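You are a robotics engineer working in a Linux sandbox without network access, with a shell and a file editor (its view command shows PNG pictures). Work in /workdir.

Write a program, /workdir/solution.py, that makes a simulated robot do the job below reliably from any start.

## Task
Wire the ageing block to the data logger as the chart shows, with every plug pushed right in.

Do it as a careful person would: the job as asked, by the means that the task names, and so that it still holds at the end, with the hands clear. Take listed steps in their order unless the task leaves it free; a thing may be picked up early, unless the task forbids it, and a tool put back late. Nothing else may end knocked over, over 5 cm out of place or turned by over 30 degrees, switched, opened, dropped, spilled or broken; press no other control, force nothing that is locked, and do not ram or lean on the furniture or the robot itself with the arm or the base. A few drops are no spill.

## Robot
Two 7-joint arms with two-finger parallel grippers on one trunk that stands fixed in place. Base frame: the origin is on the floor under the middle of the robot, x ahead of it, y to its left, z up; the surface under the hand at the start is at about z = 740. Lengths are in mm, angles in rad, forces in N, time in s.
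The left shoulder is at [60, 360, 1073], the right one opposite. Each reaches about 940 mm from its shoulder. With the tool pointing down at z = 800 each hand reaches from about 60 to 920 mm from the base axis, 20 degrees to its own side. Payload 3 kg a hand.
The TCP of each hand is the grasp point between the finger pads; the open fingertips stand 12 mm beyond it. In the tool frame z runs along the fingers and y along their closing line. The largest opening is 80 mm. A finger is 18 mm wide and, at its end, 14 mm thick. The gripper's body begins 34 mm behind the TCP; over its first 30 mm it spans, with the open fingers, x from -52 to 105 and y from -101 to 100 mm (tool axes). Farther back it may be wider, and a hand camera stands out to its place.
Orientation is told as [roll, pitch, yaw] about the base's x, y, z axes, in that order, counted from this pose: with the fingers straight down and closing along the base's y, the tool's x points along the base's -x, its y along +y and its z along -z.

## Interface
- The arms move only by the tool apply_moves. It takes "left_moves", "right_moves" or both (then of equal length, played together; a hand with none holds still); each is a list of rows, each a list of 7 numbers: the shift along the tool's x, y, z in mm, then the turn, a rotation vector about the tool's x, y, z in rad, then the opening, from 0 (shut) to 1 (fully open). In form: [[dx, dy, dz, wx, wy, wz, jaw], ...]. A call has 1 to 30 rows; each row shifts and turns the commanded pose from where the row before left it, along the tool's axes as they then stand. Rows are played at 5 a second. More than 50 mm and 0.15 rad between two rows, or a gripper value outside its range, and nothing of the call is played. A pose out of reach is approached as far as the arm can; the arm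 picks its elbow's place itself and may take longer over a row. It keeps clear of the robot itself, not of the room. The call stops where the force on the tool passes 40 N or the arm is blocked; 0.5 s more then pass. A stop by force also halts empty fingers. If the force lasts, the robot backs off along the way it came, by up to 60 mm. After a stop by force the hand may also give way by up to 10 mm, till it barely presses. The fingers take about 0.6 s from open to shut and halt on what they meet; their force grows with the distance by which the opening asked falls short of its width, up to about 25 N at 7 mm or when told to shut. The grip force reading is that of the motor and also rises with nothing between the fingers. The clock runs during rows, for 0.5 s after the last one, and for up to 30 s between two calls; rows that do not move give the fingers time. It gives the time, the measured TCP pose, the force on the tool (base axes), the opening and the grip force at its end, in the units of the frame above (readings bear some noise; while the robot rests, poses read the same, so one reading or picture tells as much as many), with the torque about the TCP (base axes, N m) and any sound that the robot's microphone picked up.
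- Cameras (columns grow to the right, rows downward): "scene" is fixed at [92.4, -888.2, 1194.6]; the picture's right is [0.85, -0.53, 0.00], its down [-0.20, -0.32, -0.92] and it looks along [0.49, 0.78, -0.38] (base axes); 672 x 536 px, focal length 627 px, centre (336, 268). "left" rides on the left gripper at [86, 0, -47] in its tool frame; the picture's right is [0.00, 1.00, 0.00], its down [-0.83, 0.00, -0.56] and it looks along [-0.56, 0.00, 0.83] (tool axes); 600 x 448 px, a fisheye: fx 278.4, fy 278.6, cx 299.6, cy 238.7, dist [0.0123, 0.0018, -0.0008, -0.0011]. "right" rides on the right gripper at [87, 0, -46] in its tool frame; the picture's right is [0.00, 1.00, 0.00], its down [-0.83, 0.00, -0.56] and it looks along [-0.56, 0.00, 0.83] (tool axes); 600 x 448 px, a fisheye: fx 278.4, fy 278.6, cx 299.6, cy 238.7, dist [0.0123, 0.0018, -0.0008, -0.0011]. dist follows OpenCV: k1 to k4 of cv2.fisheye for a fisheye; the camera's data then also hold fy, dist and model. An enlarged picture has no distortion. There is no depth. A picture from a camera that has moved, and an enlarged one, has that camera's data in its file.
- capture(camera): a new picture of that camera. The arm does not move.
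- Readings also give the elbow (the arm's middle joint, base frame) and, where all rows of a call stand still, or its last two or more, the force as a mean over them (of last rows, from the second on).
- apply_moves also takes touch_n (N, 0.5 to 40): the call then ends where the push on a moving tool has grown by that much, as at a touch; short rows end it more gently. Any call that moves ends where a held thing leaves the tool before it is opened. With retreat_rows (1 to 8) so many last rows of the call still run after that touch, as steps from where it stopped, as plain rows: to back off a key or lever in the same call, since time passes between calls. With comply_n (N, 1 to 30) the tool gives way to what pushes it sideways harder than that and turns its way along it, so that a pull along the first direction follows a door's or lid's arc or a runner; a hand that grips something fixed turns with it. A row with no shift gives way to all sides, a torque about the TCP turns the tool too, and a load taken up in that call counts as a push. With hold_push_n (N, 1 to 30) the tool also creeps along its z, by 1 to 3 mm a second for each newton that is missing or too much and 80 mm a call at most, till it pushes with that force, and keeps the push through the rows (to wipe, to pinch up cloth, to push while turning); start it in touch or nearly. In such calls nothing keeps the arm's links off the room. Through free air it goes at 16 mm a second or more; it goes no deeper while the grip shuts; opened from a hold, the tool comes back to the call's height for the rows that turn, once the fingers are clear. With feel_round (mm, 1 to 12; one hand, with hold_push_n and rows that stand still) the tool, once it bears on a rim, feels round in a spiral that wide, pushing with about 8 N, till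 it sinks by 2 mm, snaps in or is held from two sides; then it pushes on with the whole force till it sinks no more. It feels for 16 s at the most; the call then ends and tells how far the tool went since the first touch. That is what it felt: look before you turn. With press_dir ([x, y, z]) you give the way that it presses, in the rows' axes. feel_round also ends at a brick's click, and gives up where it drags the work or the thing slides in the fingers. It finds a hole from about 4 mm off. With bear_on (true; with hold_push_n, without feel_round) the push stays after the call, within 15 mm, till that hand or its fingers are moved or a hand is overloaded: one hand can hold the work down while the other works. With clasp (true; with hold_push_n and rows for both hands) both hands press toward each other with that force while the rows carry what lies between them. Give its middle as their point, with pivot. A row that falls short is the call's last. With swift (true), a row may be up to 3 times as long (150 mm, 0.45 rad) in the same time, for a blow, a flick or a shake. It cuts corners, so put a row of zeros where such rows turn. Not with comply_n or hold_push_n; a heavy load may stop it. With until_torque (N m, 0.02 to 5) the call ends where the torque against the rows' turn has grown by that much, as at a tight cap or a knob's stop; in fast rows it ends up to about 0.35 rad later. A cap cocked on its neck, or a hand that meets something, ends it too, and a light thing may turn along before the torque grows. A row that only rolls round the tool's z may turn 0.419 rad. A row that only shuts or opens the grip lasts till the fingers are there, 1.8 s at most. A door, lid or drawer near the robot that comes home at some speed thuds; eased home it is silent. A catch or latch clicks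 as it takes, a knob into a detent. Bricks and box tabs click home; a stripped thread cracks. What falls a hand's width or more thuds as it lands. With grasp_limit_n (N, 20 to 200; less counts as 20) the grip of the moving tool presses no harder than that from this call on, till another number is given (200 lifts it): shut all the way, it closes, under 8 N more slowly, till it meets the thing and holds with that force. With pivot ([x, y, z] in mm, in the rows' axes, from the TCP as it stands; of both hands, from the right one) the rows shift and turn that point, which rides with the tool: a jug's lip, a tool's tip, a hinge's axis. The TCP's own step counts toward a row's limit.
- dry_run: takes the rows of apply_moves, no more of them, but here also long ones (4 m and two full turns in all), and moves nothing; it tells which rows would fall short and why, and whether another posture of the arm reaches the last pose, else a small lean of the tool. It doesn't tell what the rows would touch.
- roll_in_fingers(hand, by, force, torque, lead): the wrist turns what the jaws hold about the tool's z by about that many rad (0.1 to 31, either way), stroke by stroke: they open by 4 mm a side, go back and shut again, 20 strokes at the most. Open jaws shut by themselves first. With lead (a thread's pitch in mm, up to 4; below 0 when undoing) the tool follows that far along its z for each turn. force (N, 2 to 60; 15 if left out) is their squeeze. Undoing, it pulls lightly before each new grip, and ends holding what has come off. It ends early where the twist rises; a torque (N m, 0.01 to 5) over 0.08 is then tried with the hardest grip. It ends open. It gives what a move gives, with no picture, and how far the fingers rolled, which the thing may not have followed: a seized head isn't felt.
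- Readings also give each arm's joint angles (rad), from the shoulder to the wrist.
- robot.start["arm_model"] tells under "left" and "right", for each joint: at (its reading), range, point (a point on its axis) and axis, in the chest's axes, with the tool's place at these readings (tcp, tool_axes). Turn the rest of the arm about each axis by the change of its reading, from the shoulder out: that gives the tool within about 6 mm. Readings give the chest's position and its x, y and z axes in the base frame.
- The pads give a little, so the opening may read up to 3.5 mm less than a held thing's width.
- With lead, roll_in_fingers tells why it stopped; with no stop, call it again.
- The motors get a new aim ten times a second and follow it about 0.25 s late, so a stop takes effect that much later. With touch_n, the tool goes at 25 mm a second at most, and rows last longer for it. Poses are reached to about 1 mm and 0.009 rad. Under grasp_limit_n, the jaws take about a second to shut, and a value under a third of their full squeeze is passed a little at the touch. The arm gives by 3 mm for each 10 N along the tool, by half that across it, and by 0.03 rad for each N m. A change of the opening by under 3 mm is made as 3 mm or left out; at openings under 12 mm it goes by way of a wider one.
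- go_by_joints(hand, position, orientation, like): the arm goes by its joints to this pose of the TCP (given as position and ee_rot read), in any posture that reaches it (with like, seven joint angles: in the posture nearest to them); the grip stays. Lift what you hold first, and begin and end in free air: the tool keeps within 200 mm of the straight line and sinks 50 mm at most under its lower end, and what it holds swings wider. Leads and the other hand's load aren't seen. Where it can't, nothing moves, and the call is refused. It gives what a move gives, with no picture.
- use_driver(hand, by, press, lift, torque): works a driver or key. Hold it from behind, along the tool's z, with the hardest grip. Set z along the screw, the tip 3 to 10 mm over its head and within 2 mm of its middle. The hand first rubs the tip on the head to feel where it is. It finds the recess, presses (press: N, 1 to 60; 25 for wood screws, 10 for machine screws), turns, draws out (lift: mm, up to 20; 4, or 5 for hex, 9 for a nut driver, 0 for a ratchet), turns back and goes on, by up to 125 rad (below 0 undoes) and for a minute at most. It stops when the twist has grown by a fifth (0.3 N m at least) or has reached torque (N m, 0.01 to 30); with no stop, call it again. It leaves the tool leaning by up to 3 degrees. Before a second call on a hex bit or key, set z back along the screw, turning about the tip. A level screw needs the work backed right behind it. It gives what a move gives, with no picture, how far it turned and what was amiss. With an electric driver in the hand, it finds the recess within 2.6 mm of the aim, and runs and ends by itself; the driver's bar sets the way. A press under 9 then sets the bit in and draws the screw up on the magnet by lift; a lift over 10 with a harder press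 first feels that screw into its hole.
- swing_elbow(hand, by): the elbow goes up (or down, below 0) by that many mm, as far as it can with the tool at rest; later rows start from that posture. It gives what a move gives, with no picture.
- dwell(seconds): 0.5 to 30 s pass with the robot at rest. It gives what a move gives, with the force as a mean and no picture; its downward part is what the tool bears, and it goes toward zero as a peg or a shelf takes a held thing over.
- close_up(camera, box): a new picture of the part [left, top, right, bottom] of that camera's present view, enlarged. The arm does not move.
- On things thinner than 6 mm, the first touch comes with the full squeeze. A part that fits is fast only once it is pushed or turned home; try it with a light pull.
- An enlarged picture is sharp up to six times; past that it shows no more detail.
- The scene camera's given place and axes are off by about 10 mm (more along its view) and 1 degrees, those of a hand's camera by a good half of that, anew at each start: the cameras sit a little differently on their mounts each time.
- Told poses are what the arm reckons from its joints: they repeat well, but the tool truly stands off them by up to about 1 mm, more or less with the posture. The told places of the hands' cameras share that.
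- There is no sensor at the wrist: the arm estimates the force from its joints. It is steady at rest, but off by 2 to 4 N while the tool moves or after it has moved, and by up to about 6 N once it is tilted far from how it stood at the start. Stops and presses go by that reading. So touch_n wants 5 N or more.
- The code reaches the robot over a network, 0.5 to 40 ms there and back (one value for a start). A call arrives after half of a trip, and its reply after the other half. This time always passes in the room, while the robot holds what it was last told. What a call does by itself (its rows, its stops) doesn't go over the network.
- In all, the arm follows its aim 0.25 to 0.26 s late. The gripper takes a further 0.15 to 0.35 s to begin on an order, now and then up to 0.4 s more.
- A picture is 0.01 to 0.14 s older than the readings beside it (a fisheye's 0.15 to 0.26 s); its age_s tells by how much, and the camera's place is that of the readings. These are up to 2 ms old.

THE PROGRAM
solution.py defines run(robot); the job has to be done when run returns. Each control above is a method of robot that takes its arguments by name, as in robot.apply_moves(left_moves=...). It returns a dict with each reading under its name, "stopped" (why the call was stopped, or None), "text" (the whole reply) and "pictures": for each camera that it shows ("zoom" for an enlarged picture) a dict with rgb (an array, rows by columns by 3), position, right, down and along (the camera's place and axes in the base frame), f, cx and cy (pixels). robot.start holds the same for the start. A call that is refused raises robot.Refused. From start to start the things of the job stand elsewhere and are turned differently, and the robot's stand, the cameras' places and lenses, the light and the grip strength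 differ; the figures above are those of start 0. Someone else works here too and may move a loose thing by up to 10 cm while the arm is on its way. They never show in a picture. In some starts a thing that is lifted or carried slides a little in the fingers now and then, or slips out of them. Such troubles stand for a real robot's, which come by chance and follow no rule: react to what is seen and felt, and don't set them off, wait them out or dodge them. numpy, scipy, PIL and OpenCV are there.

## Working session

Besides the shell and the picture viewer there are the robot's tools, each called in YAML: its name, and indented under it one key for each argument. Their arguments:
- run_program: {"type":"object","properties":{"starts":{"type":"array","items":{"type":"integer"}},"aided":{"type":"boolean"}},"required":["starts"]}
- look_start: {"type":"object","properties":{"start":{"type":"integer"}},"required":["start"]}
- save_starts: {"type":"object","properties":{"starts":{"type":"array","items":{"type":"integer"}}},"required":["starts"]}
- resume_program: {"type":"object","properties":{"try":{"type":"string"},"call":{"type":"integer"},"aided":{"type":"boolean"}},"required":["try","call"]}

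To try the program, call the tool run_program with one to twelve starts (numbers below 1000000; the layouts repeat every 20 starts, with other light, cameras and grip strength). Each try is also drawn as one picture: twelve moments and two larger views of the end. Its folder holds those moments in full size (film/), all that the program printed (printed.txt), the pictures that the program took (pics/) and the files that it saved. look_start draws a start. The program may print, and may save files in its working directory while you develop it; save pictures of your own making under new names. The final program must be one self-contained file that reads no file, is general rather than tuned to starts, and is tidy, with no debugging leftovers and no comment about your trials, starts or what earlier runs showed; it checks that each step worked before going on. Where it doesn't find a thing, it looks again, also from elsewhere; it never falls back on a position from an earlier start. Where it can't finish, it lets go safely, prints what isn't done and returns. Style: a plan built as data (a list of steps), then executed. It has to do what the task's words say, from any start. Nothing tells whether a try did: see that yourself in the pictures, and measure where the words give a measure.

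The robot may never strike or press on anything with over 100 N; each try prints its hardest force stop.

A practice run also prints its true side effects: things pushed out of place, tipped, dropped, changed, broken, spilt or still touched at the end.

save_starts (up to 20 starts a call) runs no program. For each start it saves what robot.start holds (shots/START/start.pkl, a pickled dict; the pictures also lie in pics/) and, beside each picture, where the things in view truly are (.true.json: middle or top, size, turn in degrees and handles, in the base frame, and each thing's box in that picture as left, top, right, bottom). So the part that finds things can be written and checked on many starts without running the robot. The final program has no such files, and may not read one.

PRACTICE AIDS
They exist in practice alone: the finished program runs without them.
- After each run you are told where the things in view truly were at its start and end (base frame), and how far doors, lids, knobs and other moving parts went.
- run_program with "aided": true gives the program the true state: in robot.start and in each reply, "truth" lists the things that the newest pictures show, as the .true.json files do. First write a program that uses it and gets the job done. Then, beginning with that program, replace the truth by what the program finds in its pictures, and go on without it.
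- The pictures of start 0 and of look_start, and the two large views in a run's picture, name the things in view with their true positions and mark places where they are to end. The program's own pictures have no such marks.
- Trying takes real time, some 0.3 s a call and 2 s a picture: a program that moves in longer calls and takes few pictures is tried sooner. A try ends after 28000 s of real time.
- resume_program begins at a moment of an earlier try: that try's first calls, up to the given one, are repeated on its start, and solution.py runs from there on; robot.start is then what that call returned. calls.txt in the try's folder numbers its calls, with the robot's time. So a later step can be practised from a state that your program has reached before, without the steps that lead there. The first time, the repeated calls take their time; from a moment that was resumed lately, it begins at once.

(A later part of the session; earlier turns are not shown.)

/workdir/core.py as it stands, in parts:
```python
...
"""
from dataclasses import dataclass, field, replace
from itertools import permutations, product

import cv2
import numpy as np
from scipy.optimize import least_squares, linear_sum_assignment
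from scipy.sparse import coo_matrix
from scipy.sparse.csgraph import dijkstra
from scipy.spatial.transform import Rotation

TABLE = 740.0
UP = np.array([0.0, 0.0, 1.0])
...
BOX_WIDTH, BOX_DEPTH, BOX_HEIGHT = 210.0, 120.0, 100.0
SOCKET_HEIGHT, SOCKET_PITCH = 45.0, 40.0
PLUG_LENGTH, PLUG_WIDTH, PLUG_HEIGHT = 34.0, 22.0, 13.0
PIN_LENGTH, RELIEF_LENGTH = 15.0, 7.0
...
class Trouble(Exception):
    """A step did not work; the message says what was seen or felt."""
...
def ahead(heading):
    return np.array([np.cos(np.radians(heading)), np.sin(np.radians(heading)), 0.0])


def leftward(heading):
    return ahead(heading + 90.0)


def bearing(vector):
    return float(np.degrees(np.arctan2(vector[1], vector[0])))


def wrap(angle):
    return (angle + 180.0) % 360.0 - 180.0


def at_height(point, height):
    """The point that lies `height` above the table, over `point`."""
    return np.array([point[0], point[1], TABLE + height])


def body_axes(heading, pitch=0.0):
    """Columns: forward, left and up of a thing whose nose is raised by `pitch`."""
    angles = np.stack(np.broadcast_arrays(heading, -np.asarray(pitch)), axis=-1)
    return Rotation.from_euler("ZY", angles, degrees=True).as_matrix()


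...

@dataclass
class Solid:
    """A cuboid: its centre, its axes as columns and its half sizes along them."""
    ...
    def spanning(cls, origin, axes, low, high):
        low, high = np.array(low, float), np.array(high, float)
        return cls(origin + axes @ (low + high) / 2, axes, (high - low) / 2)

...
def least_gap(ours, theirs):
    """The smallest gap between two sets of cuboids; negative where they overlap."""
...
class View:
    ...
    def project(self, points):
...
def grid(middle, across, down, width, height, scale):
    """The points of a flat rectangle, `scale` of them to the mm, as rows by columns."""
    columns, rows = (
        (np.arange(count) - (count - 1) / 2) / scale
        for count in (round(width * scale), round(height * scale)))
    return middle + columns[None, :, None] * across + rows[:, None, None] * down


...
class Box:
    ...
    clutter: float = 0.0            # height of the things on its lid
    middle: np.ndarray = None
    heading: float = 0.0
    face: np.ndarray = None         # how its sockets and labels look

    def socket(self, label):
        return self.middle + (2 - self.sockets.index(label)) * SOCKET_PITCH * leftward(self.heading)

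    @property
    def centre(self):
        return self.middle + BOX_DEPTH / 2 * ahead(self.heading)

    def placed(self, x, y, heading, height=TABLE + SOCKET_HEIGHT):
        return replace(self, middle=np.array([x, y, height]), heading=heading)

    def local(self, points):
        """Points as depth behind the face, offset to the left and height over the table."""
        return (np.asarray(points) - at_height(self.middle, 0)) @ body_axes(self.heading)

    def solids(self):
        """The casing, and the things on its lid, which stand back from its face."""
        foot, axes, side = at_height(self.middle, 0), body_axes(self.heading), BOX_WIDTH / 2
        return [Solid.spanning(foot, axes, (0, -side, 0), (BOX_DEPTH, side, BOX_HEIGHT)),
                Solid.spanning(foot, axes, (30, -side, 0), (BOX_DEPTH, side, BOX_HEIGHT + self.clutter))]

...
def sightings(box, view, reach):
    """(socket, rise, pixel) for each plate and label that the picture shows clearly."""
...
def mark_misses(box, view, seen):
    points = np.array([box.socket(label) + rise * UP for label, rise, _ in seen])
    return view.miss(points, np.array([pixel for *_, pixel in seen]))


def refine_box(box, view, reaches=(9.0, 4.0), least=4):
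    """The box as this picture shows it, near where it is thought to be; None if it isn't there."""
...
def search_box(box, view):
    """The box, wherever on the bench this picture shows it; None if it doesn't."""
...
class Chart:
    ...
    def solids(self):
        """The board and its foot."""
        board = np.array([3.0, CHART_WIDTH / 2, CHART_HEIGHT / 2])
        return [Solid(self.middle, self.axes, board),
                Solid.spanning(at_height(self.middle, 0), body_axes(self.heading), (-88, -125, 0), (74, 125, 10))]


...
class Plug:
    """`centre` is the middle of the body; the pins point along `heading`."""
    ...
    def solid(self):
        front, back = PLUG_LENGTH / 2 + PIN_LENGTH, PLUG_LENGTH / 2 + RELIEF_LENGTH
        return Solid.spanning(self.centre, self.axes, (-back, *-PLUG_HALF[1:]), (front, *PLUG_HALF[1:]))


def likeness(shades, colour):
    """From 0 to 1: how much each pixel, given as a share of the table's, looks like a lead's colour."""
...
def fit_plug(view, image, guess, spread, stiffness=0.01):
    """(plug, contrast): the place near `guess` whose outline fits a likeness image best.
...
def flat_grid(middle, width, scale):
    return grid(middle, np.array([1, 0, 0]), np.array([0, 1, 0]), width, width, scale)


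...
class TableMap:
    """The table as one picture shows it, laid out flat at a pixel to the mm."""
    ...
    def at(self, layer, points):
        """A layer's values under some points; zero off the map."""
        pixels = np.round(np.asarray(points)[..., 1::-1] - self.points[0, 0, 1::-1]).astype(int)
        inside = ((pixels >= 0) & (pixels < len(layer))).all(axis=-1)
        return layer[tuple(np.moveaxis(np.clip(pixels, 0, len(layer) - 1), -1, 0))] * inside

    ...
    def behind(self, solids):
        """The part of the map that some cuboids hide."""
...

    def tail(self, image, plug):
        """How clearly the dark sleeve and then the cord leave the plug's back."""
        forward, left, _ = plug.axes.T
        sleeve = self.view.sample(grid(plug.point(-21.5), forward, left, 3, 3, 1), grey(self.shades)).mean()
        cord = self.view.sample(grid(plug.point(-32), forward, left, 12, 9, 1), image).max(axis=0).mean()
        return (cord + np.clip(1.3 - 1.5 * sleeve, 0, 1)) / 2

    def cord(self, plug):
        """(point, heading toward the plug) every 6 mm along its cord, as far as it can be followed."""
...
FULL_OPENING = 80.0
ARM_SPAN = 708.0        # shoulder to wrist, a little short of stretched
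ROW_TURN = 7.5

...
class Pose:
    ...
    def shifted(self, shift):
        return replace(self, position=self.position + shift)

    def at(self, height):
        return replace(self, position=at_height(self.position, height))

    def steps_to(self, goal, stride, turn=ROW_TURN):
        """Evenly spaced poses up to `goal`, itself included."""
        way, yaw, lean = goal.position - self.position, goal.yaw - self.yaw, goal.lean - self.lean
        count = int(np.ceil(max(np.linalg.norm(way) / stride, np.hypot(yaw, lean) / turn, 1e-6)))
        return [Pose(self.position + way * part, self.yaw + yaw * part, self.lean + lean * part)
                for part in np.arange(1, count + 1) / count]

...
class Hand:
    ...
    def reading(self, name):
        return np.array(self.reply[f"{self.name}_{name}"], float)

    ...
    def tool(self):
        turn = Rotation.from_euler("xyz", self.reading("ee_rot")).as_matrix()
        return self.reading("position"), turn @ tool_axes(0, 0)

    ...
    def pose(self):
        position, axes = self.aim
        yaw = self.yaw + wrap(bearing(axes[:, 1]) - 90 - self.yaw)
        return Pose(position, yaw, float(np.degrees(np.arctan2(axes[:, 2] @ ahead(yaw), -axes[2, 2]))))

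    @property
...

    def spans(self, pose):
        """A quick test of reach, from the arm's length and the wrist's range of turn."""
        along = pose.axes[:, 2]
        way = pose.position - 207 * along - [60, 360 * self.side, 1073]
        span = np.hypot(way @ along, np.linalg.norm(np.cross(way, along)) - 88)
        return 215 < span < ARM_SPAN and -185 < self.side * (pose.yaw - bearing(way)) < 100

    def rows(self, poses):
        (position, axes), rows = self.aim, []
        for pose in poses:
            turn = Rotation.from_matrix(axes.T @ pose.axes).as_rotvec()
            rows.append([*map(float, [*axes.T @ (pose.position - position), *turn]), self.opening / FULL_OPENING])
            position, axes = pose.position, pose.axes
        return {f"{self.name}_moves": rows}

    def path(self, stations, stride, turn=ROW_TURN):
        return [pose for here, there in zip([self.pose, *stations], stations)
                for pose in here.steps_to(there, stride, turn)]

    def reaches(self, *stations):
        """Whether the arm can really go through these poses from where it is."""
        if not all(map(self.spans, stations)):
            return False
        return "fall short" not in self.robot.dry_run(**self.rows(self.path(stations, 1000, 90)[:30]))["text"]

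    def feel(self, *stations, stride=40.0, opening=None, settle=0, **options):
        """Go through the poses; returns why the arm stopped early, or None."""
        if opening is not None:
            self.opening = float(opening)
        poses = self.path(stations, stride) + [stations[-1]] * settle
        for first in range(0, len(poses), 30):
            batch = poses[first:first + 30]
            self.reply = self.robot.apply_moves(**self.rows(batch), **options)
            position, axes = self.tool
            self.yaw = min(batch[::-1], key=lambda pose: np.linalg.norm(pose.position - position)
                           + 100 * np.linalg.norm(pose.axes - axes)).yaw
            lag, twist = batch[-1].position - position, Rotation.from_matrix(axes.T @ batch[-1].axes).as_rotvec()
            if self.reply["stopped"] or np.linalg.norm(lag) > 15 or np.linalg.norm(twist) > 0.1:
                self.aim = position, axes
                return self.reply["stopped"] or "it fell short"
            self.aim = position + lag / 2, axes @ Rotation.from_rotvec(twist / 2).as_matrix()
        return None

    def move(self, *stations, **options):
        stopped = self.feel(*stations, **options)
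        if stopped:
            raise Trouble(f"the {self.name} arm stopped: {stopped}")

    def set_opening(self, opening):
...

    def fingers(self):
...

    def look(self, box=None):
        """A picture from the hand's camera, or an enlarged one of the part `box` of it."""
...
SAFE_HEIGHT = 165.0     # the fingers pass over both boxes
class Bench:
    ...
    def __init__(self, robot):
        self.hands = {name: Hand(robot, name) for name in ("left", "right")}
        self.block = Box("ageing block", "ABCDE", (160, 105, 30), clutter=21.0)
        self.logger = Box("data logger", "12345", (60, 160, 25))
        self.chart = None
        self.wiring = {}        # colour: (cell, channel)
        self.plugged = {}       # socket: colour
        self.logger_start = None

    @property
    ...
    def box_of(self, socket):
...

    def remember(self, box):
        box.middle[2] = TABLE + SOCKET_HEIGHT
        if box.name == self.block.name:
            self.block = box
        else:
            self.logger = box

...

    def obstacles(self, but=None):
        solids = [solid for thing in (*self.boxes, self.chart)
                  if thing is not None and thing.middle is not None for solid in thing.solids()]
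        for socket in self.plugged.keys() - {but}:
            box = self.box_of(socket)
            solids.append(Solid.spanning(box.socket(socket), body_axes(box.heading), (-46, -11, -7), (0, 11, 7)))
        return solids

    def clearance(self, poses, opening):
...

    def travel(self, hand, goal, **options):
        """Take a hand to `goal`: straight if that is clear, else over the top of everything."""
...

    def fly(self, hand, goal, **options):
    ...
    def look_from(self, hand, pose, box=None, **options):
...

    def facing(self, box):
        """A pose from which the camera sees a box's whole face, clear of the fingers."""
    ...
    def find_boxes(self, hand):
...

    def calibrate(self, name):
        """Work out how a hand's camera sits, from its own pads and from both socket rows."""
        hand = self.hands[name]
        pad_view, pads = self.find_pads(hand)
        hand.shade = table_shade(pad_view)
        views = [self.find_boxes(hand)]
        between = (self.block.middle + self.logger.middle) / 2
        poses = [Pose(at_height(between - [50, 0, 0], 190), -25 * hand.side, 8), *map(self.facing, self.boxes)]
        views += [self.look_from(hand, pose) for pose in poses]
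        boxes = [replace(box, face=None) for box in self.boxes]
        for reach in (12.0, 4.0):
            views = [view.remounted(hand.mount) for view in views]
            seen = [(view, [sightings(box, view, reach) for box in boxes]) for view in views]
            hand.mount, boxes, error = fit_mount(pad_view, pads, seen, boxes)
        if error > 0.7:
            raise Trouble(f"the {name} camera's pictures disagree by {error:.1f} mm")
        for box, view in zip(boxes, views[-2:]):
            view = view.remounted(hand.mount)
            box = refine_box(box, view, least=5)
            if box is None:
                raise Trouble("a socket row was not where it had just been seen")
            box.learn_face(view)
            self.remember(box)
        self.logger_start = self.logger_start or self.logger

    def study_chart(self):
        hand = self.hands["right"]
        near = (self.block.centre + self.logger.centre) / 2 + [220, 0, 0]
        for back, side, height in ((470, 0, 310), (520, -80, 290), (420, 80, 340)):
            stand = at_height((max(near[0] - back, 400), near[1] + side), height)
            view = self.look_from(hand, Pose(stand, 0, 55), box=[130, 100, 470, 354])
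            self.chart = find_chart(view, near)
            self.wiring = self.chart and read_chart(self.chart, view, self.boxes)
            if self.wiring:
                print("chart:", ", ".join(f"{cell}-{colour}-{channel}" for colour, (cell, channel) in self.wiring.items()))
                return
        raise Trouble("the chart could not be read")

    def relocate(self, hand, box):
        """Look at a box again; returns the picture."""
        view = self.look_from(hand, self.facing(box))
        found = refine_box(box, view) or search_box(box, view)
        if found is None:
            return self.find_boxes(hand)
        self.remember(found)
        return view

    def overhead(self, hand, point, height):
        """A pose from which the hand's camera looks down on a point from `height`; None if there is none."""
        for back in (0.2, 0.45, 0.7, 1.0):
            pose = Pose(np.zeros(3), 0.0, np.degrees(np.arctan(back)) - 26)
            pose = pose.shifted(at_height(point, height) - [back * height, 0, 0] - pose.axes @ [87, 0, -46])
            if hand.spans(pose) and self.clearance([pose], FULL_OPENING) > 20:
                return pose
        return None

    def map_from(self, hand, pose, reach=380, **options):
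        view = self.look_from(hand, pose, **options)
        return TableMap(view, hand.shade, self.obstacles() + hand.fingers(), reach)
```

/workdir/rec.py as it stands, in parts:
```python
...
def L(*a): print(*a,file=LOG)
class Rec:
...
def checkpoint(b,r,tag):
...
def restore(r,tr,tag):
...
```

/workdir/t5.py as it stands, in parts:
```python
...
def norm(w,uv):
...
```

View /workdir/v/m.png

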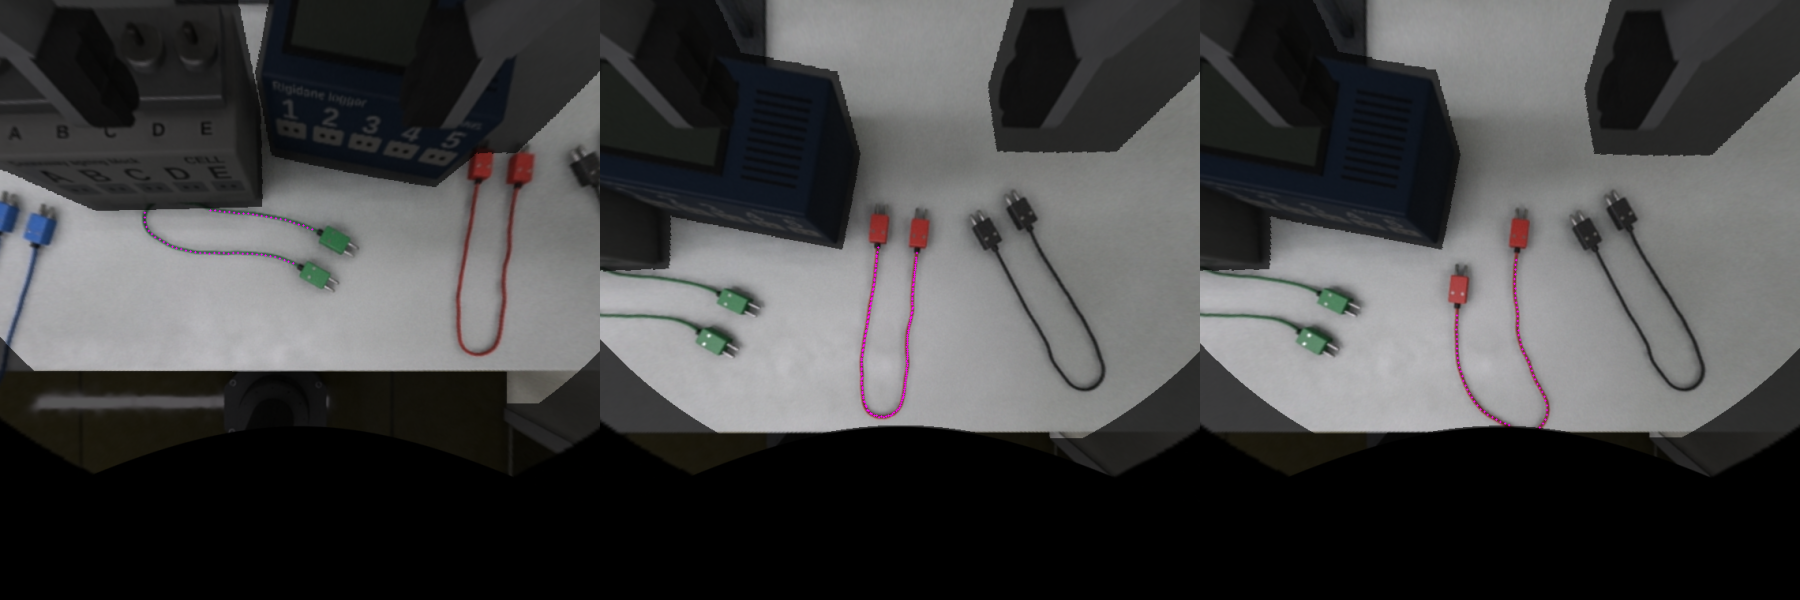

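```bash
cd /workdir
python - <<'E'
s=open('/workdir/src/e_hand.py').read()
a=s.index('    def spans(self, pose):'); b=s.index('    def rows(self, poses):')
s=s[:a]+'''    def fitted(self, pose):
        """The pose with the yaw that the wrist can take; None if it is out of the arm's reach."""
        along = pose.axes[:, 2]
        way = pose.position - 207 * along - [60, 360 * self.side, 1073]
        span = np.hypot(way @ along, np.linalg.norm(np.cross(way, along)) - 88)
        middle = bearing(way) - WRIST_MIDDLE * self.side
        turn = wrap(pose.yaw - middle)
        return replace(pose, yaw=middle + turn) if 215 < span < ARM_SPAN and abs(turn) < WRIST_TURN else None

'''+s[b:]
a=s.index('    def reaches(self'); b=s.index('    def feel(')
s=s[:a]+s[b:]
s=s.replace('ROW_TURN = 7.5','WRIST_MIDDLE, WRIST_TURN = 43.0, 142.0\nROW_TURN = 7.5').replace('ARM_SPAN = 708.0 ','ARM_SPAN = 700.0 ')
s=s.replace('''    def path(self, stations, stride, turn=ROW_TURN):
        return [pose for here, there in zip([self.pose, *stations], stations)
                for pose in here.steps_to(there, stride, turn)]
''','''    def path(self, stations, stride):
        return [pose for here, there in zip([self.pose, *stations], stations) for pose in here.steps_to(there, stride)]
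''').replace('def steps_to(self, goal, stride, turn=ROW_TURN):','def steps_to(self, goal, stride):').replace('np.hypot(yaw, lean) / turn,','np.hypot(yaw, lean) / ROW_TURN,')
open('/workdir/src/e_hand.py','w').write(s)
s=open('/workdir/src/f_bench.py').read()
s=s.replace('hand.spans(pose)','hand.fitted(pose)')
s=s.replace('''        self.logger_start = None
''','''        self.lying = {}         # colour: its loose plugs, where they were last seen
        self.logger_start = None
''',1)
s=s.replace('''        for socket in self.plugged.keys() - {but}:
            box = self.box_of(socket)
            solids.append(Solid.spanning(box.socket(socket), body_axes(box.heading), (-46, -11, -7), (0, 11, 7)))
        return solids
''','''        return solids + [self.seat(socket, colour).solid() for socket, colour in self.plugged.items()]
''').replace('def obstacles(self, but=None):','def obstacles(self):')
s=s.replace('''    def remember(self, box):''','''    def seat(self, socket, colour=None, gap=0.0):
        """A plug on a socket's axis, its body `gap` from the face."""
        box = self.box_of(socket)
        return Plug(colour, box.socket(socket) - (PLUG_LENGTH / 2 + gap) * ahead(box.heading), box.heading)

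    def remember(self, box):''')
a=s.index('    def relocate('); b=s.index('    def overhead(')
s=s[:a]+'''    def note_boxes(self, view, wanted):
        """Bring the boxes' places up to date from a picture; returns the wanted one as seen, or None."""
        found = refine_box(wanted, view) or search_box(wanted, view)
        if found:
            self.remember(found)
        return found

    def relocate(self, hand, box):
        if not self.note_boxes(self.look_from(hand, self.facing(box)), box):
            self.find_boxes(hand)

'''+s[b:]
s=s.replace('''        box.middle[2] = TABLE + SOCKET_HEIGHT
        if box''','''        box = box.placed(*box.middle[:2], box.heading)
        if box''')
s=s.replace('''    def map_from(self, hand, pose, reach=380, **options):
        view = self.look_from(hand, pose, **options)
        return TableMap(view, hand.shade, self.obstacles() + hand.fingers(), reach)
''','''    def hand_for(self, point):
        return self.hands["left" if point[1] > 0 else "right"]

    def map_round(self, point):
        """A map of the table round a point; None if no camera gets there."""
        hand = self.hand_for(point)
        pose = self.overhead(hand, point, 300.0)
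        if pose is None:
            return None
        view = self.look_from(hand, pose, opening=FULL_OPENING)
        return TableMap(view, hand.shade, self.obstacles() + hand.fingers(), 380)

    @property
    def forecourt(self):
        """The middle of the free table in front of the boxes."""
        return (self.block.middle + self.logger.middle) / 2 - [130, 0, 0]

    def lookouts(self):
        """Points to look down on, which between them cover the table."""
        return [self.forecourt + [forward, left, 0] for forward, left in (
            (100, 370), (100, -370), (0, 0), (300, 330), (300, -330), (-40, 200), (-40, -200), (100, 560), (100, -560))]

    def survey_leads(self):
        for point in self.lookouts():
            table = self.map_round(point)
            for colour in self.wiring if table else ():
                plugs = table.plugs(colour)
                if len(plugs) > len(self.lying.get(colour, ())):
                    self.lying[colour] = plugs
            if self.lying.keys() == self.wiring.keys():
                return

    def find_plugs(self, colour):
        """(map, plugs): a lead's loose plugs, seen from close above."""
        points = [plug.centre for plug in self.lying.get(colour, ())] + self.lookouts()
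        for _ in range(len(points) + 6):
            table = self.map_round(points.pop(0)) if points else None
            plugs = table.plugs(colour) if table else []
            near = [plug for plug in plugs if np.linalg.norm((plug.centre - table.view.position)[:2]) < 260]
            if near:
                self.lying[colour] = plugs
                return table, near
            points[:0] = [plug.centre for plug in plugs[:1]]
        raise Trouble(f"no loose {colour} plug was found")
''')
open('/workdir/src/f_bench.py','w').write(s)
s=open('/workdir/src/d_leads.py').read()
s=s.replace('''    def tail(self, image, plug):''','''    def litter(self, middle, heading, length, width, but=None):
        """The area, in square mm, of whatever is not bare table in a rectangle."""
        points = grid(middle, ahead(heading), leftward(heading), length, width, 0.5)
        return 4 * int((self.at(self.bare if but is None else self.bare | but, points) == 0).sum())

    def tail(self, image, plug):''')
open('/workdir/src/d_leads.py','w').write(s)
E
cat > src/g_wiring.py <<'E'


# ---------------------------------------------------------------- wiring

GRIP_BACK, GRIP_RISE, GRIP_LEAN = 7.0, 9.7, 20.0    # the TCP from the middle of a plug's body
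GRIP_OPENING, PINCH_OPENING = 30.0, 20.0
CARRY_HEIGHT = 110.0
CORD_SPAN = 400.0       # how far a plug may be taken from the other one's socket
SEATED_GAP = 1.5


def grip_on(plug):
    return Pose(plug.centre - GRIP_BACK * ahead(plug.heading) + GRIP_RISE * UP, plug.heading, GRIP_LEAN)


@dataclass
class Hold:
    """How a plug sits in the fingers: its middle in the tool frame, and the lean that levels it."""
    colour: str
    offset: np.ndarray
    lean: float

    @classmethod
    def of(cls, plug, tool):
        position, axes = tool
        return cls(plug.colour, (plug.centre - position) @ axes, lean_of(axes) - plug.pitch)

    def plug(self, tool):
        position, axes = tool
        return Plug(self.colour, position + axes @ self.offset, yaw_of(axes), lean_of(axes) - self.lean)

    def pose(self, goal, leans=(15.0, 36.0)):
        """The pose that puts the pins' tips where those of `goal` are, as level as the hand may be."""
        pose, to_tips = Pose(np.zeros(3), goal.heading, np.clip(self.lean, *leans)), PLUG_LENGTH / 2 + PIN_LENGTH
        return pose.shifted(goal.point(to_tips) - self.plug((pose.position, pose.axes)).point(to_tips))


class Wirer(Bench):
    """The skills that take a plug from the table into its socket."""

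    def connect(self, colour, socket):
        self.make_room(socket)
        hand, hold = self.fetch(colour, socket)
        self.insert(hand, hold, socket)

    # ------------------------------------------------------------ room for the hand

    def crowding(self, logger, sockets):
        """For each socket, how much more room the hand needs beside the other box."""
        boxes = (self.block, logger), (logger, self.block)
        return np.array([max(0.0, 8.0 - least_gap(grip_on(box.seat(socket)).solids(0)[:1], other.solids()[:1]))
                         for socket in sockets for box, other in boxes if socket in box.sockets])

    def make_room(self, socket):
        """The hand is wider than a socket row's margin, so the other box must not stand too proud."""
        waiting = [socket] + [other for box in self.boxes for other in box.sockets if other not in self.plugged]
        weights = np.r_[10.0, np.full(len(waiting) - 1, 0.5)]
        for _ in range(10):
            if self.crowding(self.logger, [socket])[0] < 3.0:
                return
            self.nudge(lambda logger: weights @ self.crowding(logger, waiting) + self.strayed(logger) ** 2 / 60)
        raise Trouble(f"there is no room for the hand at socket {socket}")

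    def strayed(self, logger):
        """How far the logger is from its first place; a degree of turn counts as 1.6 mm."""
        return max(np.linalg.norm(logger.centre - self.logger_start.centre),
                   1.6 * abs(logger.heading - self.logger_start.heading))

    def restore_logger(self):
        for _ in range(6):
            if self.strayed(self.logger) < 35:
                return
            self.nudge(self.strayed)

    def nudge(self, cost):
        """One stroke of the shut fingers against the logger's top edge, the one that lowers `cost` most."""
        self.relocate(self.hands["right"], self.logger)
        others = [solid for thing in (self.block, self.chart) for solid in thing.solids()]
        best, choice = cost(self.logger), None
        for way, left in product((1, -1), range(-80, 81, 20)):
            logger, (start, _) = self.logger, self.logger.stroke(way, left, 0)
            hand = next((self.hands[name] for name in ("right", "left") if self.hands[name].fitted(start)), None)
            if hand is None or self.clearance(start.at(SAFE_HEIGHT).steps_to(start, 20), 0) < 3:
                continue
            room = min(4.0, least_gap(logger.solids(), others))
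            for length in range(4, 130, 4):
                logger = logger.pushed(way, left, 4)
                if least_gap(logger.solids(), others) < room:
                    break
                if cost(logger) + 0.05 * length < best:
                    best, choice = cost(logger) + 0.05 * length, (hand, way, left, length)
        if choice is None:
            raise Trouble("the logger cannot be shifted the way it has to go")
        hand, way, left, length = choice
        start, end = self.logger.stroke(way, left, min(length, 36))
        self.travel(hand, start.at(SAFE_HEIGHT), opening=0)
        hand.move(start, stride=10, touch_n=12)
        hand.feel(end, stride=4)
        clear = hand.pose.shifted(-12 * way * ahead(self.logger.heading))
        hand.move(clear, clear.at(SAFE_HEIGHT), stride=20)
        self.relocate(hand, self.logger)

    # ------------------------------------------------------------ getting hold of a plug

    def fetch(self, colour, socket):
        """(hand, hold): a plug of this colour, in a hand that reaches the socket."""
        able = [hand for hand in self.hands.values() if hand.fitted(grip_on(self.seat(socket, gap=-8)))]
        if not able:
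            raise Trouble(f"socket {socket} is out of reach")
        for _ in range(8):
            table, plugs = self.find_plugs(colour)
            plugs.sort(key=lambda plug: np.linalg.norm(plug.centre - self.seat(socket).centre))
            grips = [(hand, plug) for plug in plugs if self.lies_free(table, plug)
                     for hand in self.takers(plug, self.hands.values(), 4.0)]
            direct = [(hand, plug) for hand, plug in grips if hand in able]
            if direct:
                hand, plug = min(direct, key=lambda grip: grip[0] is not self.hand_for(self.seat(socket).centre))
                return hand, self.pick(hand, plug)
            if grips:
                self.hand_over(*grips[0], able)
            else:
                self.draw_out(table, plugs, able)
        raise Trouble(f"no {colour} plug could be brought within reach")

    def takers(self, plug, hands, margin):
        """The hands that can reach a plug on the table and have room there."""
        grip = grip_on(plug)
        hands = [hand for hand in hands if hand.fitted(grip) and hand.fitted(grip.at(CARRY_HEIGHT))]
        return hands if hands and self.clearance([grip, grip.shifted(40 * UP)], GRIP_OPENING) > margin else []

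    @staticmethod
    def lies_free(table, plug):
        own = table.behind([plug.solid()])
        return table.litter(plug.point(-GRIP_BACK + 2), plug.heading, 22, GRIP_OPENING + 26, but=own) < 24

    def pick(self, hand, plug):
        """Look at the plug once more from just above it, then take it; returns the hold."""
        view = self.look_from(hand, hand.fitted(grip_on(plug)).shifted(85 * UP), opening=GRIP_OPENING)
        image = likeness(view.rgb / hand.shade, plug.colour)
        seen, contrast = fit_plug(view, image, plug, (3, 3, 0, 5, 0))
        L("   pick", plug.centre, plug.heading, seen.centre - plug.centre, seen.heading - plug.heading, contrast)
        if contrast < 0.2:
            raise Trouble(f"the {plug.colour} plug is no longer where it was seen")
        grip = hand.fitted(grip_on(seen))
        hand.move(grip.shifted(25 * UP), stride=20)
        hand.feel(grip, stride=5, touch_n=7, settle=1)
        if hand.tool[0][2] > grip.position[2] + 3.5:
            raise Trouble(f"the fingers met something above the {plug.colour} plug")
        hold = Hold.of(seen, hand.tool)
        hold.offset[1] = 0.0
        hand.set_opening(0)
        if abs(hand.width - PLUG_WIDTH + 0.7) > 1.2:
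            hand.set_opening(GRIP_OPENING)
            raise Trouble(f"the fingers shut to {hand.width:.0f} mm, not on the {plug.colour} plug alone")
        self.lying[plug.colour] = [other for other in self.lying[plug.colour] if other is not plug]
        return hold

    def carry(self, hand, goal):
        """Lift what is held and take it to over `goal`, round the front of the boxes."""
        start, end = hand.pose.at(CARRY_HEIGHT), hand.fitted(goal).at(CARRY_HEIGHT)
        lane = min(box.middle[0] for box in self.boxes) - 130
        back, over = (pose.shifted([min(0.0, lane - pose.position[0]), 0, 0]) for pose in (start, end))
        routes = [[start, end], [start, back, end], [start, back, over, end]]
        clear = (self.clearance([pose.shifted(25 * ahead(pose.yaw)) for pose in hand.path(route, 20)
                                 if pose.position[2] > start.position[2] - 1][1:], PLUG_WIDTH) > 10 for route in routes)
        hand.move(*next((route for route, free in zip(routes, clear) if free), routes[-1]), stride=25, settle=2)

    def lay_down(self, hand, pose):
        hand.feel(pose.shifted(20 * UP), stride=20)
        hand.feel(pose, stride=5, touch_n=7)
        hand.set_opening(hand.width + 9)
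        hand.move(hand.pose.shifted(50 * UP), stride=20)

    def tethered(self, colour, point, slack=0.0):
        """Whether a point is too far from the socket that holds the lead's other plug."""
        return any(np.linalg.norm(point - self.seat(socket).centre) > CORD_SPAN - slack
                   for socket, held in self.plugged.items() if held == colour)

    def hand_over(self, hand, plug, able):
        """Lay a plug on a bare spot where a hand that reaches its socket can take it."""
        table = self.map_round(self.forecourt)
        spots = [Plug(plug.colour, at_height(self.forecourt + [forward, left, 0], PLUG_HEIGHT / 2), heading)
                 for forward, left, heading in product(range(-90, 71, 16), range(-300, 301, 20), (-30, 0, 30))]
        spots.sort(key=lambda spot: table.litter(spot.centre, spot.heading, 90, 90) + 4 * abs(spot.heading)
                   + 4 * table.litter(spot.centre, spot.heading, 60, 66) + np.linalg.norm(spot.centre - plug.centre))
        for spot in spots:
            if (not self.tethered(plug.colour, spot.centre) and self.takers(spot, [hand], 20.0)
                    and any(self.takers(replace(spot, centre=spot.centre - [-25, 25 * taker.side, 0]), [taker], 10.0)
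                            for taker in able)):
                hold = self.pick(hand, plug)
                self.carry(hand, hold.pose(spot))
                self.lay_down(hand, hand.fitted(hold.pose(spot)).shifted(UP))
                self.lying[plug.colour].insert(0, spot)
                return
        raise Trouble(f"there is no spot to pass the {plug.colour} plug from hand to hand")

    def pinches(self, table, plug):
        """(hand, pose, length of cord up to the plug, its heading there) for places to pinch a cord, best first."""
        course = table.cord(plug)
        own = table.behind([Solid(point, body_axes(heading), np.array([5, 2.5, 2])) for point, heading in course])
        places = [(26 + 6 * (index + 1), skew, *course[index])
                  for index in range(2, min(len(course), 48), 2) for skew in (0, -25, 25, -45, 45)]
        for length, skew, point, heading in sorted(places, key=lambda place: place[0] + 1.5 * abs(place[1])):
            if table.litter(point, heading + skew, 24, PINCH_OPENING + 30, but=own) > 20:
                continue
            for about, lean, hand in product((0, 180), (0, 20), self.hands.values()):
                pose = hand.fitted(Pose(at_height(point, 13.5 + lean / 10), heading + skew + about, lean))
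                if pose and self.clearance([pose, pose.shifted(40 * UP)], PINCH_OPENING) > 5:
                    yield hand, pose, length, heading

    def draw_out(self, table, plugs, able):
        """Pull a plug that the hand cannot get at into the open, by its cord."""
        for plug in plugs:
            spots = [Plug(plug.colour, plug.centre - distance * ahead(heading), heading)
                     for heading, distance in product(range(-180, 180, 15), range(30, 331, 25))]
            spots = [(np.linalg.norm(spot.centre - plug.centre) + table.litter(spot.centre, spot.heading, 70, 80) / 3
                      + (0 if self.takers(spot, able, 25.0) else 150), spot)
                     for spot in spots if table.at(table.top, flat_grid(spot.centre, 90, 0.05)).all()
                     and self.takers(spot, self.hands.values(), 25.0)]
            for hand, pinch, length, heading in islice(self.pinches(table, plug), 40):
                for _, spot in sorted(spots, key=lambda rated: rated[0] + abs(wrap(rated[1].heading - heading))):
                    end = Pose(at_height(spot.point(-length), 30), pinch.yaw + wrap(spot.heading - heading), pinch.lean)
                    way = pinch.at(30).steps_to(end, 30)
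                    if (not self.tethered(plug.colour, end.position, length - 20) and end.position[0] > 260
                            and all(hand.fitted(pose) and abs(hand.fitted(pose).yaw - pose.yaw) < 1 for pose in way)
                            and self.clearance(way, 0) > 4):
                        L("   draw", plug.centre, plug.heading, "by", hand.name, pinch, length, "to", spot)
                        self.lying[plug.colour] = [spot]
                        return self.pull(hand, pinch, end)
        raise Trouble(f"the {plugs[0].colour} lead lies where the hand gets at neither plug nor cord")

    def pull(self, hand, pinch, end):
        self.travel(hand, pinch.shifted(70 * UP), opening=PINCH_OPENING)
        hand.move(pinch.shifted(20 * UP), stride=20)
        hand.feel(pinch, stride=5, touch_n=7)
        hand.set_opening(0)
        if hand.width > 1.0:
            hand.feel(pinch.at(30), end, stride=15)
        self.lay_down(hand, hand.pose.at(17))

    # ------------------------------------------------------------ plugging in

    def insert(self, hand, hold, socket):
        gate = hold.pose(self.seat(socket, gap=60))
        self.carry(hand, gate)
        view = hand.look()
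        if not self.note_boxes(view, self.box_of(socket)):
            raise Trouble(f"the {self.box_of(socket).name} is not where it was")
        column, row = np.round(view.project(hold.plug(view.tool).centre)).astype(int).tolist()
        hand.move(hold.pose(self.seat(socket, gap=35)).at(CARRY_HEIGHT), hold.pose(self.seat(socket, gap=35)),
                  stride=15, settle=3)
        view = hand.look([column - 100, min(row - 55, 297), column + 100, min(row - 55, 297) + 150])
        hold, seat = self.take_aim(hand, view, hold, socket)
        way = ahead(seat.heading)

        def at_gap(gap, aside):
            return hold.pose(replace(seat, centre=seat.centre - gap * way + aside))

        def gap():
            return (seat.centre - hold.plug(hand.tool).centre) @ way

        for left, up in ((0, 0), (0, 3), (0, -3), (2.5, 0), (-2.5, 0), (0, 6), (0, -6)):
            aside = left * leftward(seat.heading) + up * UP
            hand.move(at_gap(PIN_LENGTH + 4, aside), stride=5, settle=2)
            stopped = hand.feel(at_gap(9, aside), stride=2, touch_n=7)
            L("   entry", left, up, gap(), bool(stopped))
            if gap() < PIN_LENGTH - 3.5:
                break
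        else:
            raise Trouble(f"the pins did not find socket {socket}")
        for goal in (6, 4, 2, 0, -2, -4, -6):
            stopped = hand.feel(at_gap(goal, aside), stride=2.5, settle=2)
            L("   push", goal, gap(), hand.reading("force") @ way, bool(stopped))
        self.let_go(hand, way)
        self.confirm(hand, hold.colour, socket)

    def take_aim(self, hand, view, hold, socket):
        """(hold, seat): the plug in the fingers and its socket, as one enlarged picture shows both."""
        box, seat = self.box_of(socket), self.seat(socket, hold.colour)
        marks = sightings(box, view, 5.0)
        if not marks:
            raise Trouble(f"socket {socket} is not where it was")
        right, below = np.median(mark_misses(box, view, marks), axis=0)
        shift = -right * view.axes[0] - below * view.axes[1]
        guess = hold.plug(view.tool)
        plug, contrast = fit_plug(view, likeness(view.rgb / hand.shade, hold.colour), guess, (4, 0.7, 4, 1, 8))
        L("   aim", len(marks), shift, "plug", (plug.centre - guess.centre) @ guess.axes, plug.pitch, contrast)
        return Hold.of(plug, view.tool), replace(seat, centre=seat.centre + shift)

    def let_go(self, hand, way):
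        hand.move(hand.pose.shifted(((hand.tool[0] - hand.pose.position) @ way + 0.5) * way), settle=1)
        hand.set_opening(27)
        hand.move(hand.pose.shifted(40 * UP - 8 * way), stride=12)

    def confirm(self, hand, colour, socket):
        box = self.box_of(socket)
        view = self.look_from(hand, Pose(at_height(box.socket(socket) - 45 * ahead(box.heading), 140), box.heading, 12))
        seen = self.note_boxes(view, box)
        if seen is None:
            raise Trouble(f"the {box.name} is not where it was")
        seat = seen.seat(socket, colour)
        plug, contrast = fit_plug(view, likeness(view.rgb / hand.shade, colour), seen.seat(socket, colour, 3), (5, 0.5, 0.2, 1, 1))
        gap = (seat.centre - plug.centre) @ seat.axes[:, 0]
        L("   seated", colour, socket, gap, contrast)
        if contrast < 0.2:
            self.lying[colour].insert(0, self.seat(socket, colour, 60))
            raise Trouble(f"the {colour} plug did not stay in socket {socket}")
        self.plugged[socket] = colour

    def recover(self):
        """Put down whatever a hand still holds, and bring both hands clear."""
        for hand in self.hands.values():
            if hand.opening == 0 and hand.width > 1.0:
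                back = hand.pose.shifted(-60 * ahead(hand.pose.yaw))
                hand.feel(back, stride=10)
                self.lay_down(hand, replace(back, lean=GRIP_LEAN).at(GRIP_RISE + PLUG_HEIGHT / 2 + 2))
            hand.feel(hand.pose.at(max(SAFE_HEIGHT, hand.pose.position[2] - TABLE)), stride=20)

    def withdraw(self):
        for hand in self.hands.values():
            self.fly(hand, hand.home, opening=FULL_OPENING)


# ---------------------------------------------------------------- the plan

SURVEY = [("calibrate", "left"), ("calibrate", "right"), ("study_chart",), ("survey_leads",)]


def wiring_steps(bench):
    """Leads nearest the boxes go first, and each goes to the nearer box first."""
    def place(colour):
        return np.mean([plug.centre for plug in bench.lying.get(colour, ())] or [bench.forecourt + [0, 999, 0]], axis=0)

    colours = sorted(bench.wiring, key=lambda colour: abs(place(colour)[1] - bench.forecourt[1]))
    return [("connect", colour, socket) for colour in colours for socket in sorted(
        bench.wiring[colour], key=lambda socket: np.linalg.norm(bench.seat(socket).centre - place(colour)))]


def attempt(bench, step, tries=4):
    name, *arguments = step
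    for _ in range(tries):
        try:
            getattr(bench, name)(*arguments)
            return True
        except Trouble as trouble:
            print(f"{' '.join(step)}: {trouble}")
            bench.recover()
    return False
E
python - <<'E'
s=open('/workdir/src/b_boxes.py').read()
s=s.replace('''    @property
    def centre(self):
        return self.middle + BOX_DEPTH''','''    def seat(self, label, colour=None, gap=0.0):
        """A plug on a socket's axis, its body `gap` from the face."""
        return Plug(colour, self.socket(label) - (PLUG_LENGTH / 2 + gap) * ahead(self.heading), self.heading)

    @property
    def centre(self):
        return self.middle + BOX_DEPTH''')
s=s.replace('''    def local(self, points):
        """Points as depth behind the face, offset to the left and height over the table."""
        return (np.asarray(points) - at_height(self.middle, 0)) @ body_axes(self.heading)
''','''    def stroke(self, way, left, length):
        """(start, end) of the fingers' stroke on the top edge: from the front if `way` is 1, from behind if -1."""
        along = way * ahead(self.heading)
        start = Pose(at_height(self.centre + left * leftward(self.heading) - (BOX_DEPTH / 2 + 20) * along, 86),
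                     self.heading, -12.0 * way)
        return start, start.shifted((length + 12) * along + 0.25 * length * max(way, 0) * UP)

    def pushed(self, way, left, length):
        """Where a short stroke leaves it."""
        turn = -way * length * left / (left ** 2 + 90.0 ** 2)
        centre = self.centre + (way * length + turn * left) * ahead(self.heading) - 25 * way * turn * leftward(self.heading)
        heading = self.heading + np.degrees(turn)
        return self.placed(*(centre - BOX_DEPTH / 2 * ahead(heading))[:2], heading)
''')
open('/workdir/src/b_boxes.py','w').write(s)
s=open('/workdir/src/f_bench.py').read()
s=s.replace('''        """A plug on a socket's axis, its body `gap` from the face."""
        box = self.box_of(socket)
        return Plug(colour, box.socket(socket) - (PLUG_LENGTH / 2 + gap) * ahead(box.heading), box.heading)
''','''        return self.box_of(socket).seat(socket, colour, gap)
''')
open('/workdir/src/f_bench.py','w').write(s)
s=open('/workdir/src/a_base.py').read()
s=s.replace('''@dataclass
class Solid:''','''def yaw_of(axes):
    return wrap(bearing(axes[:, 1]) - 90.0)


def lean_of(axes):
    return float(np.degrees(np.arctan2(axes[:, 2] @ ahead(yaw_of(axes)), -axes[2, 2])))


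@dataclass
class Solid:''')
s=s.replace('''from dataclasses import dataclass, field, replace
from itertools import permutations, product
''','''from dataclasses import dataclass, replace
from itertools import islice, product
''').replace('''from scipy.optimize import least_squares, linear_sum_assignment
from scipy.sparse import coo_matrix
from scipy.sparse.csgraph import dijkstra
''','''from scipy.optimize import least_squares
''')
open('/workdir/src/a_base.py','w').write(s)
s=open('/workdir/src/e_hand.py').read()
s=s.replace('''        yaw = self.yaw + wrap(bearing(axes[:, 1]) - 90 - self.yaw)
        return Pose(position, yaw, float(np.degrees(np.arctan2(axes[:, 2] @ ahead(yaw), -axes[2, 2]))))
''','''        return Pose(position, self.yaw + wrap(yaw_of(axes) - self.yaw), lean_of(axes))
''')
open('/workdir/src/e_hand.py','w').write(s)
E
cat > devrun.py <<'E'
"""dev driver: RESUME=(try,tag) or None"""
import sys; sys.path.insert(0,'/workdir')
from rec import *
import core
from core import *
np.set_printoptions(precision=1,suppress=True)
def LL(*a): L(*[round(float(x),2) if isinstance(x,(float,np.floating)) else x for x in a])
core.L=LL
def P(*a): print(*a); L('!!',*a)
core.print=P
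def dev(robot,resume=None,stop=99):
    r=Rec(robot)
    if resume: b=restore(r,*resume); k0=resume[1]
    else:
        b=Wirer(r); k0=0
        for s in SURVEY:
            if not attempt(b,s): return
        b.steps=wiring_steps(b)+[('restore_logger',),('withdraw',)]; L(b.steps)
    for k,s in enumerate(b.steps):
        if k<k0: continue
        if k>=stop: break
        checkpoint(b,r,k); L('==',s)
        if not attempt(b,s): P('FAILED',s)
    P('plugged',''.join(sorted(b.plugged)),'strayed',round(b.strayed(b.logger)))
E
cat > solution.py <<'E'
import sys; sys.path.insert(0,'/workdir')
from devrun import dev
def run(robot): dev(robot)
E
python -c "import dv"; grep -n "local(" src/*.py
```

```text
(no output)
```

run_program:
  starts: [10]
  aided: true

```text
start 10: the program ran to its end; ended at 1579 s after 1009 calls; force stops 3, the hardest at 48 N; side effects: none; picture: runs/022_start10/film.png
truly, at the start (base frame, mm): red lead middle [432.0, -389.0, 742.0]; red plug middle [560.0, -343.0, 746.0], turned -71.0 degrees; red plug middle [577.0, -390.0, 746.0], turned -71.0 degrees; yellow lead middle [397.0, 279.0, 743.0]; yellow plug middle [503.0, 371.0, 746.0], turned -58.0 degrees; yellow plug middle [529.0, 328.0, 747.0], turned -58.0 degrees; green lead middle [393.0, 29.0, 742.0]; green plug middle [474.0, -86.0, 746.0], turned -155.0 degrees; green plug middle [429.0, -107.0, 746.0], turned -155.0 degrees; blue lead middle [426.0, 273.0, 745.0]; blue plug middle [568.0, 276.0, 746.0], turned -93.0 degrees; blue plug middle [558.0, 225.0, 746.0], turned -96.0 degrees; black lead middle [354.0, -451.0, 740.0]; black plug middle [495.0, -440.0, 746.0], turned -96.0 degrees; black plug middle [490.0, -490.0, 746.0], turned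 -96.0 degrees; ageing block middle [640.0, 47.0, 800.0], turned -94.0 degrees
truly, at the end (base frame, mm): red lead middle [431.0, 68.0, 743.0]; red plug middle [566.0, 38.0, 746.0], turned -102.0 degrees; red plug middle [553.0, 14.0, 747.0], turned -88.0 degrees; yellow lead middle [465.0, 167.0, 752.0]; yellow plug middle [612.0, 86.0, 785.0], turned -93.0 degrees; yellow plug middle [495.0, 120.0, 746.0], turned -84.0 degrees; green lead middle [264.0, 79.0, 674.0]; green plug middle [361.0, 46.0, 747.0], turned -127.0 degrees; green plug middle [359.0, 18.0, 751.0], turned -105.0 degrees; blue lead middle [456.0, 0.0, 752.0]; blue plug middle [473.0, 161.0, 746.0], turned -107.0 degrees; blue plug middle [552.0, -217.0, 785.0], turned -123.0 degrees; black lead middle [476.0, -52.0, 757.0]; black plug middle [585.0, -145.0, 784.0], turned -119.0 degrees; black plug middle [598.0, -33.0, 784.0], turned -93.0 degrees
: the fingers met something above the green plug
connect green C: the fingers met something above the green plug
connect green C: the fingers met something above the green plug
FAILED ('connect', 'green', 'C')
connect red 2: the red plug did not stay in socket 2
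connect red 2: the red plug did not stay in socket 2
connect red 2: the pins did not find socket 2
connect red 2: the red plug did not stay in socket 2
FAILED ('connect', 'red', '2')
connect red A: the red plug did not stay in socket A
connect red A: the right arm stopped: it fell short
connect red A: the red plug did not stay in socket A
connect red A: the fingers met something above the red plug
FAILED ('connect', 'red', 'A')
connect blue D: the blue plug did not stay in socket D
connect blue D: the pins did not find socket D
connect blue D: the blue plug did not stay in socket D
connect blue D: the right arm stopped: it fell short
FAILED ('connect', 'blue', 'D')
connect blue 5: the blue plug did not stay in socket 5
connect blue 5: the blue plug did not stay in socket 5
connect black 3: the pins did not find socket 3
connect black 3: the black plug did not stay in socket 3
connect black E: the black plug did not stay in socket E
connect black E: the left arm stopped: stopped in row 3 (left hand): the force on the tool passed its limit at 48 N (the readings are from after the stop); the commanded pose is now the measured one
connect black E: the left arm stopped: stopped in row 3 (left hand): the force on the tool passed its limit at 40 N (the readings are from after the stop); the commanded pose is now the measured one
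connect black E: the left arm stopped: stopped in row 3 (left hand): the force on the tool passed its limit at 42 N (the readings are from after the stop); the commanded pose is now the measured one
FAILED ('connect', 'black', 'E')
connect yellow B: the pins did not find socket B
connect yellow 1: the fingers met something above the yellow plug
connect yellow 1: the fingers met something above the yellow plug
connect yellow 1: the fingers met something above the yellow plug
connect yellow 1: the fingers met something above the yellow plug
FAILED ('connect', 'yellow', '1')
restore_logger: the logger cannot be shifted the way it has to go
restore_logger: the logger cannot be shifted the way it has to go
restore_logger: the logger cannot be shifted the way it has to go
restore_logger: the logger cannot be shifted the way it has to go
FAILED ('restore_logger',)
plugged 35B strayed 42
```

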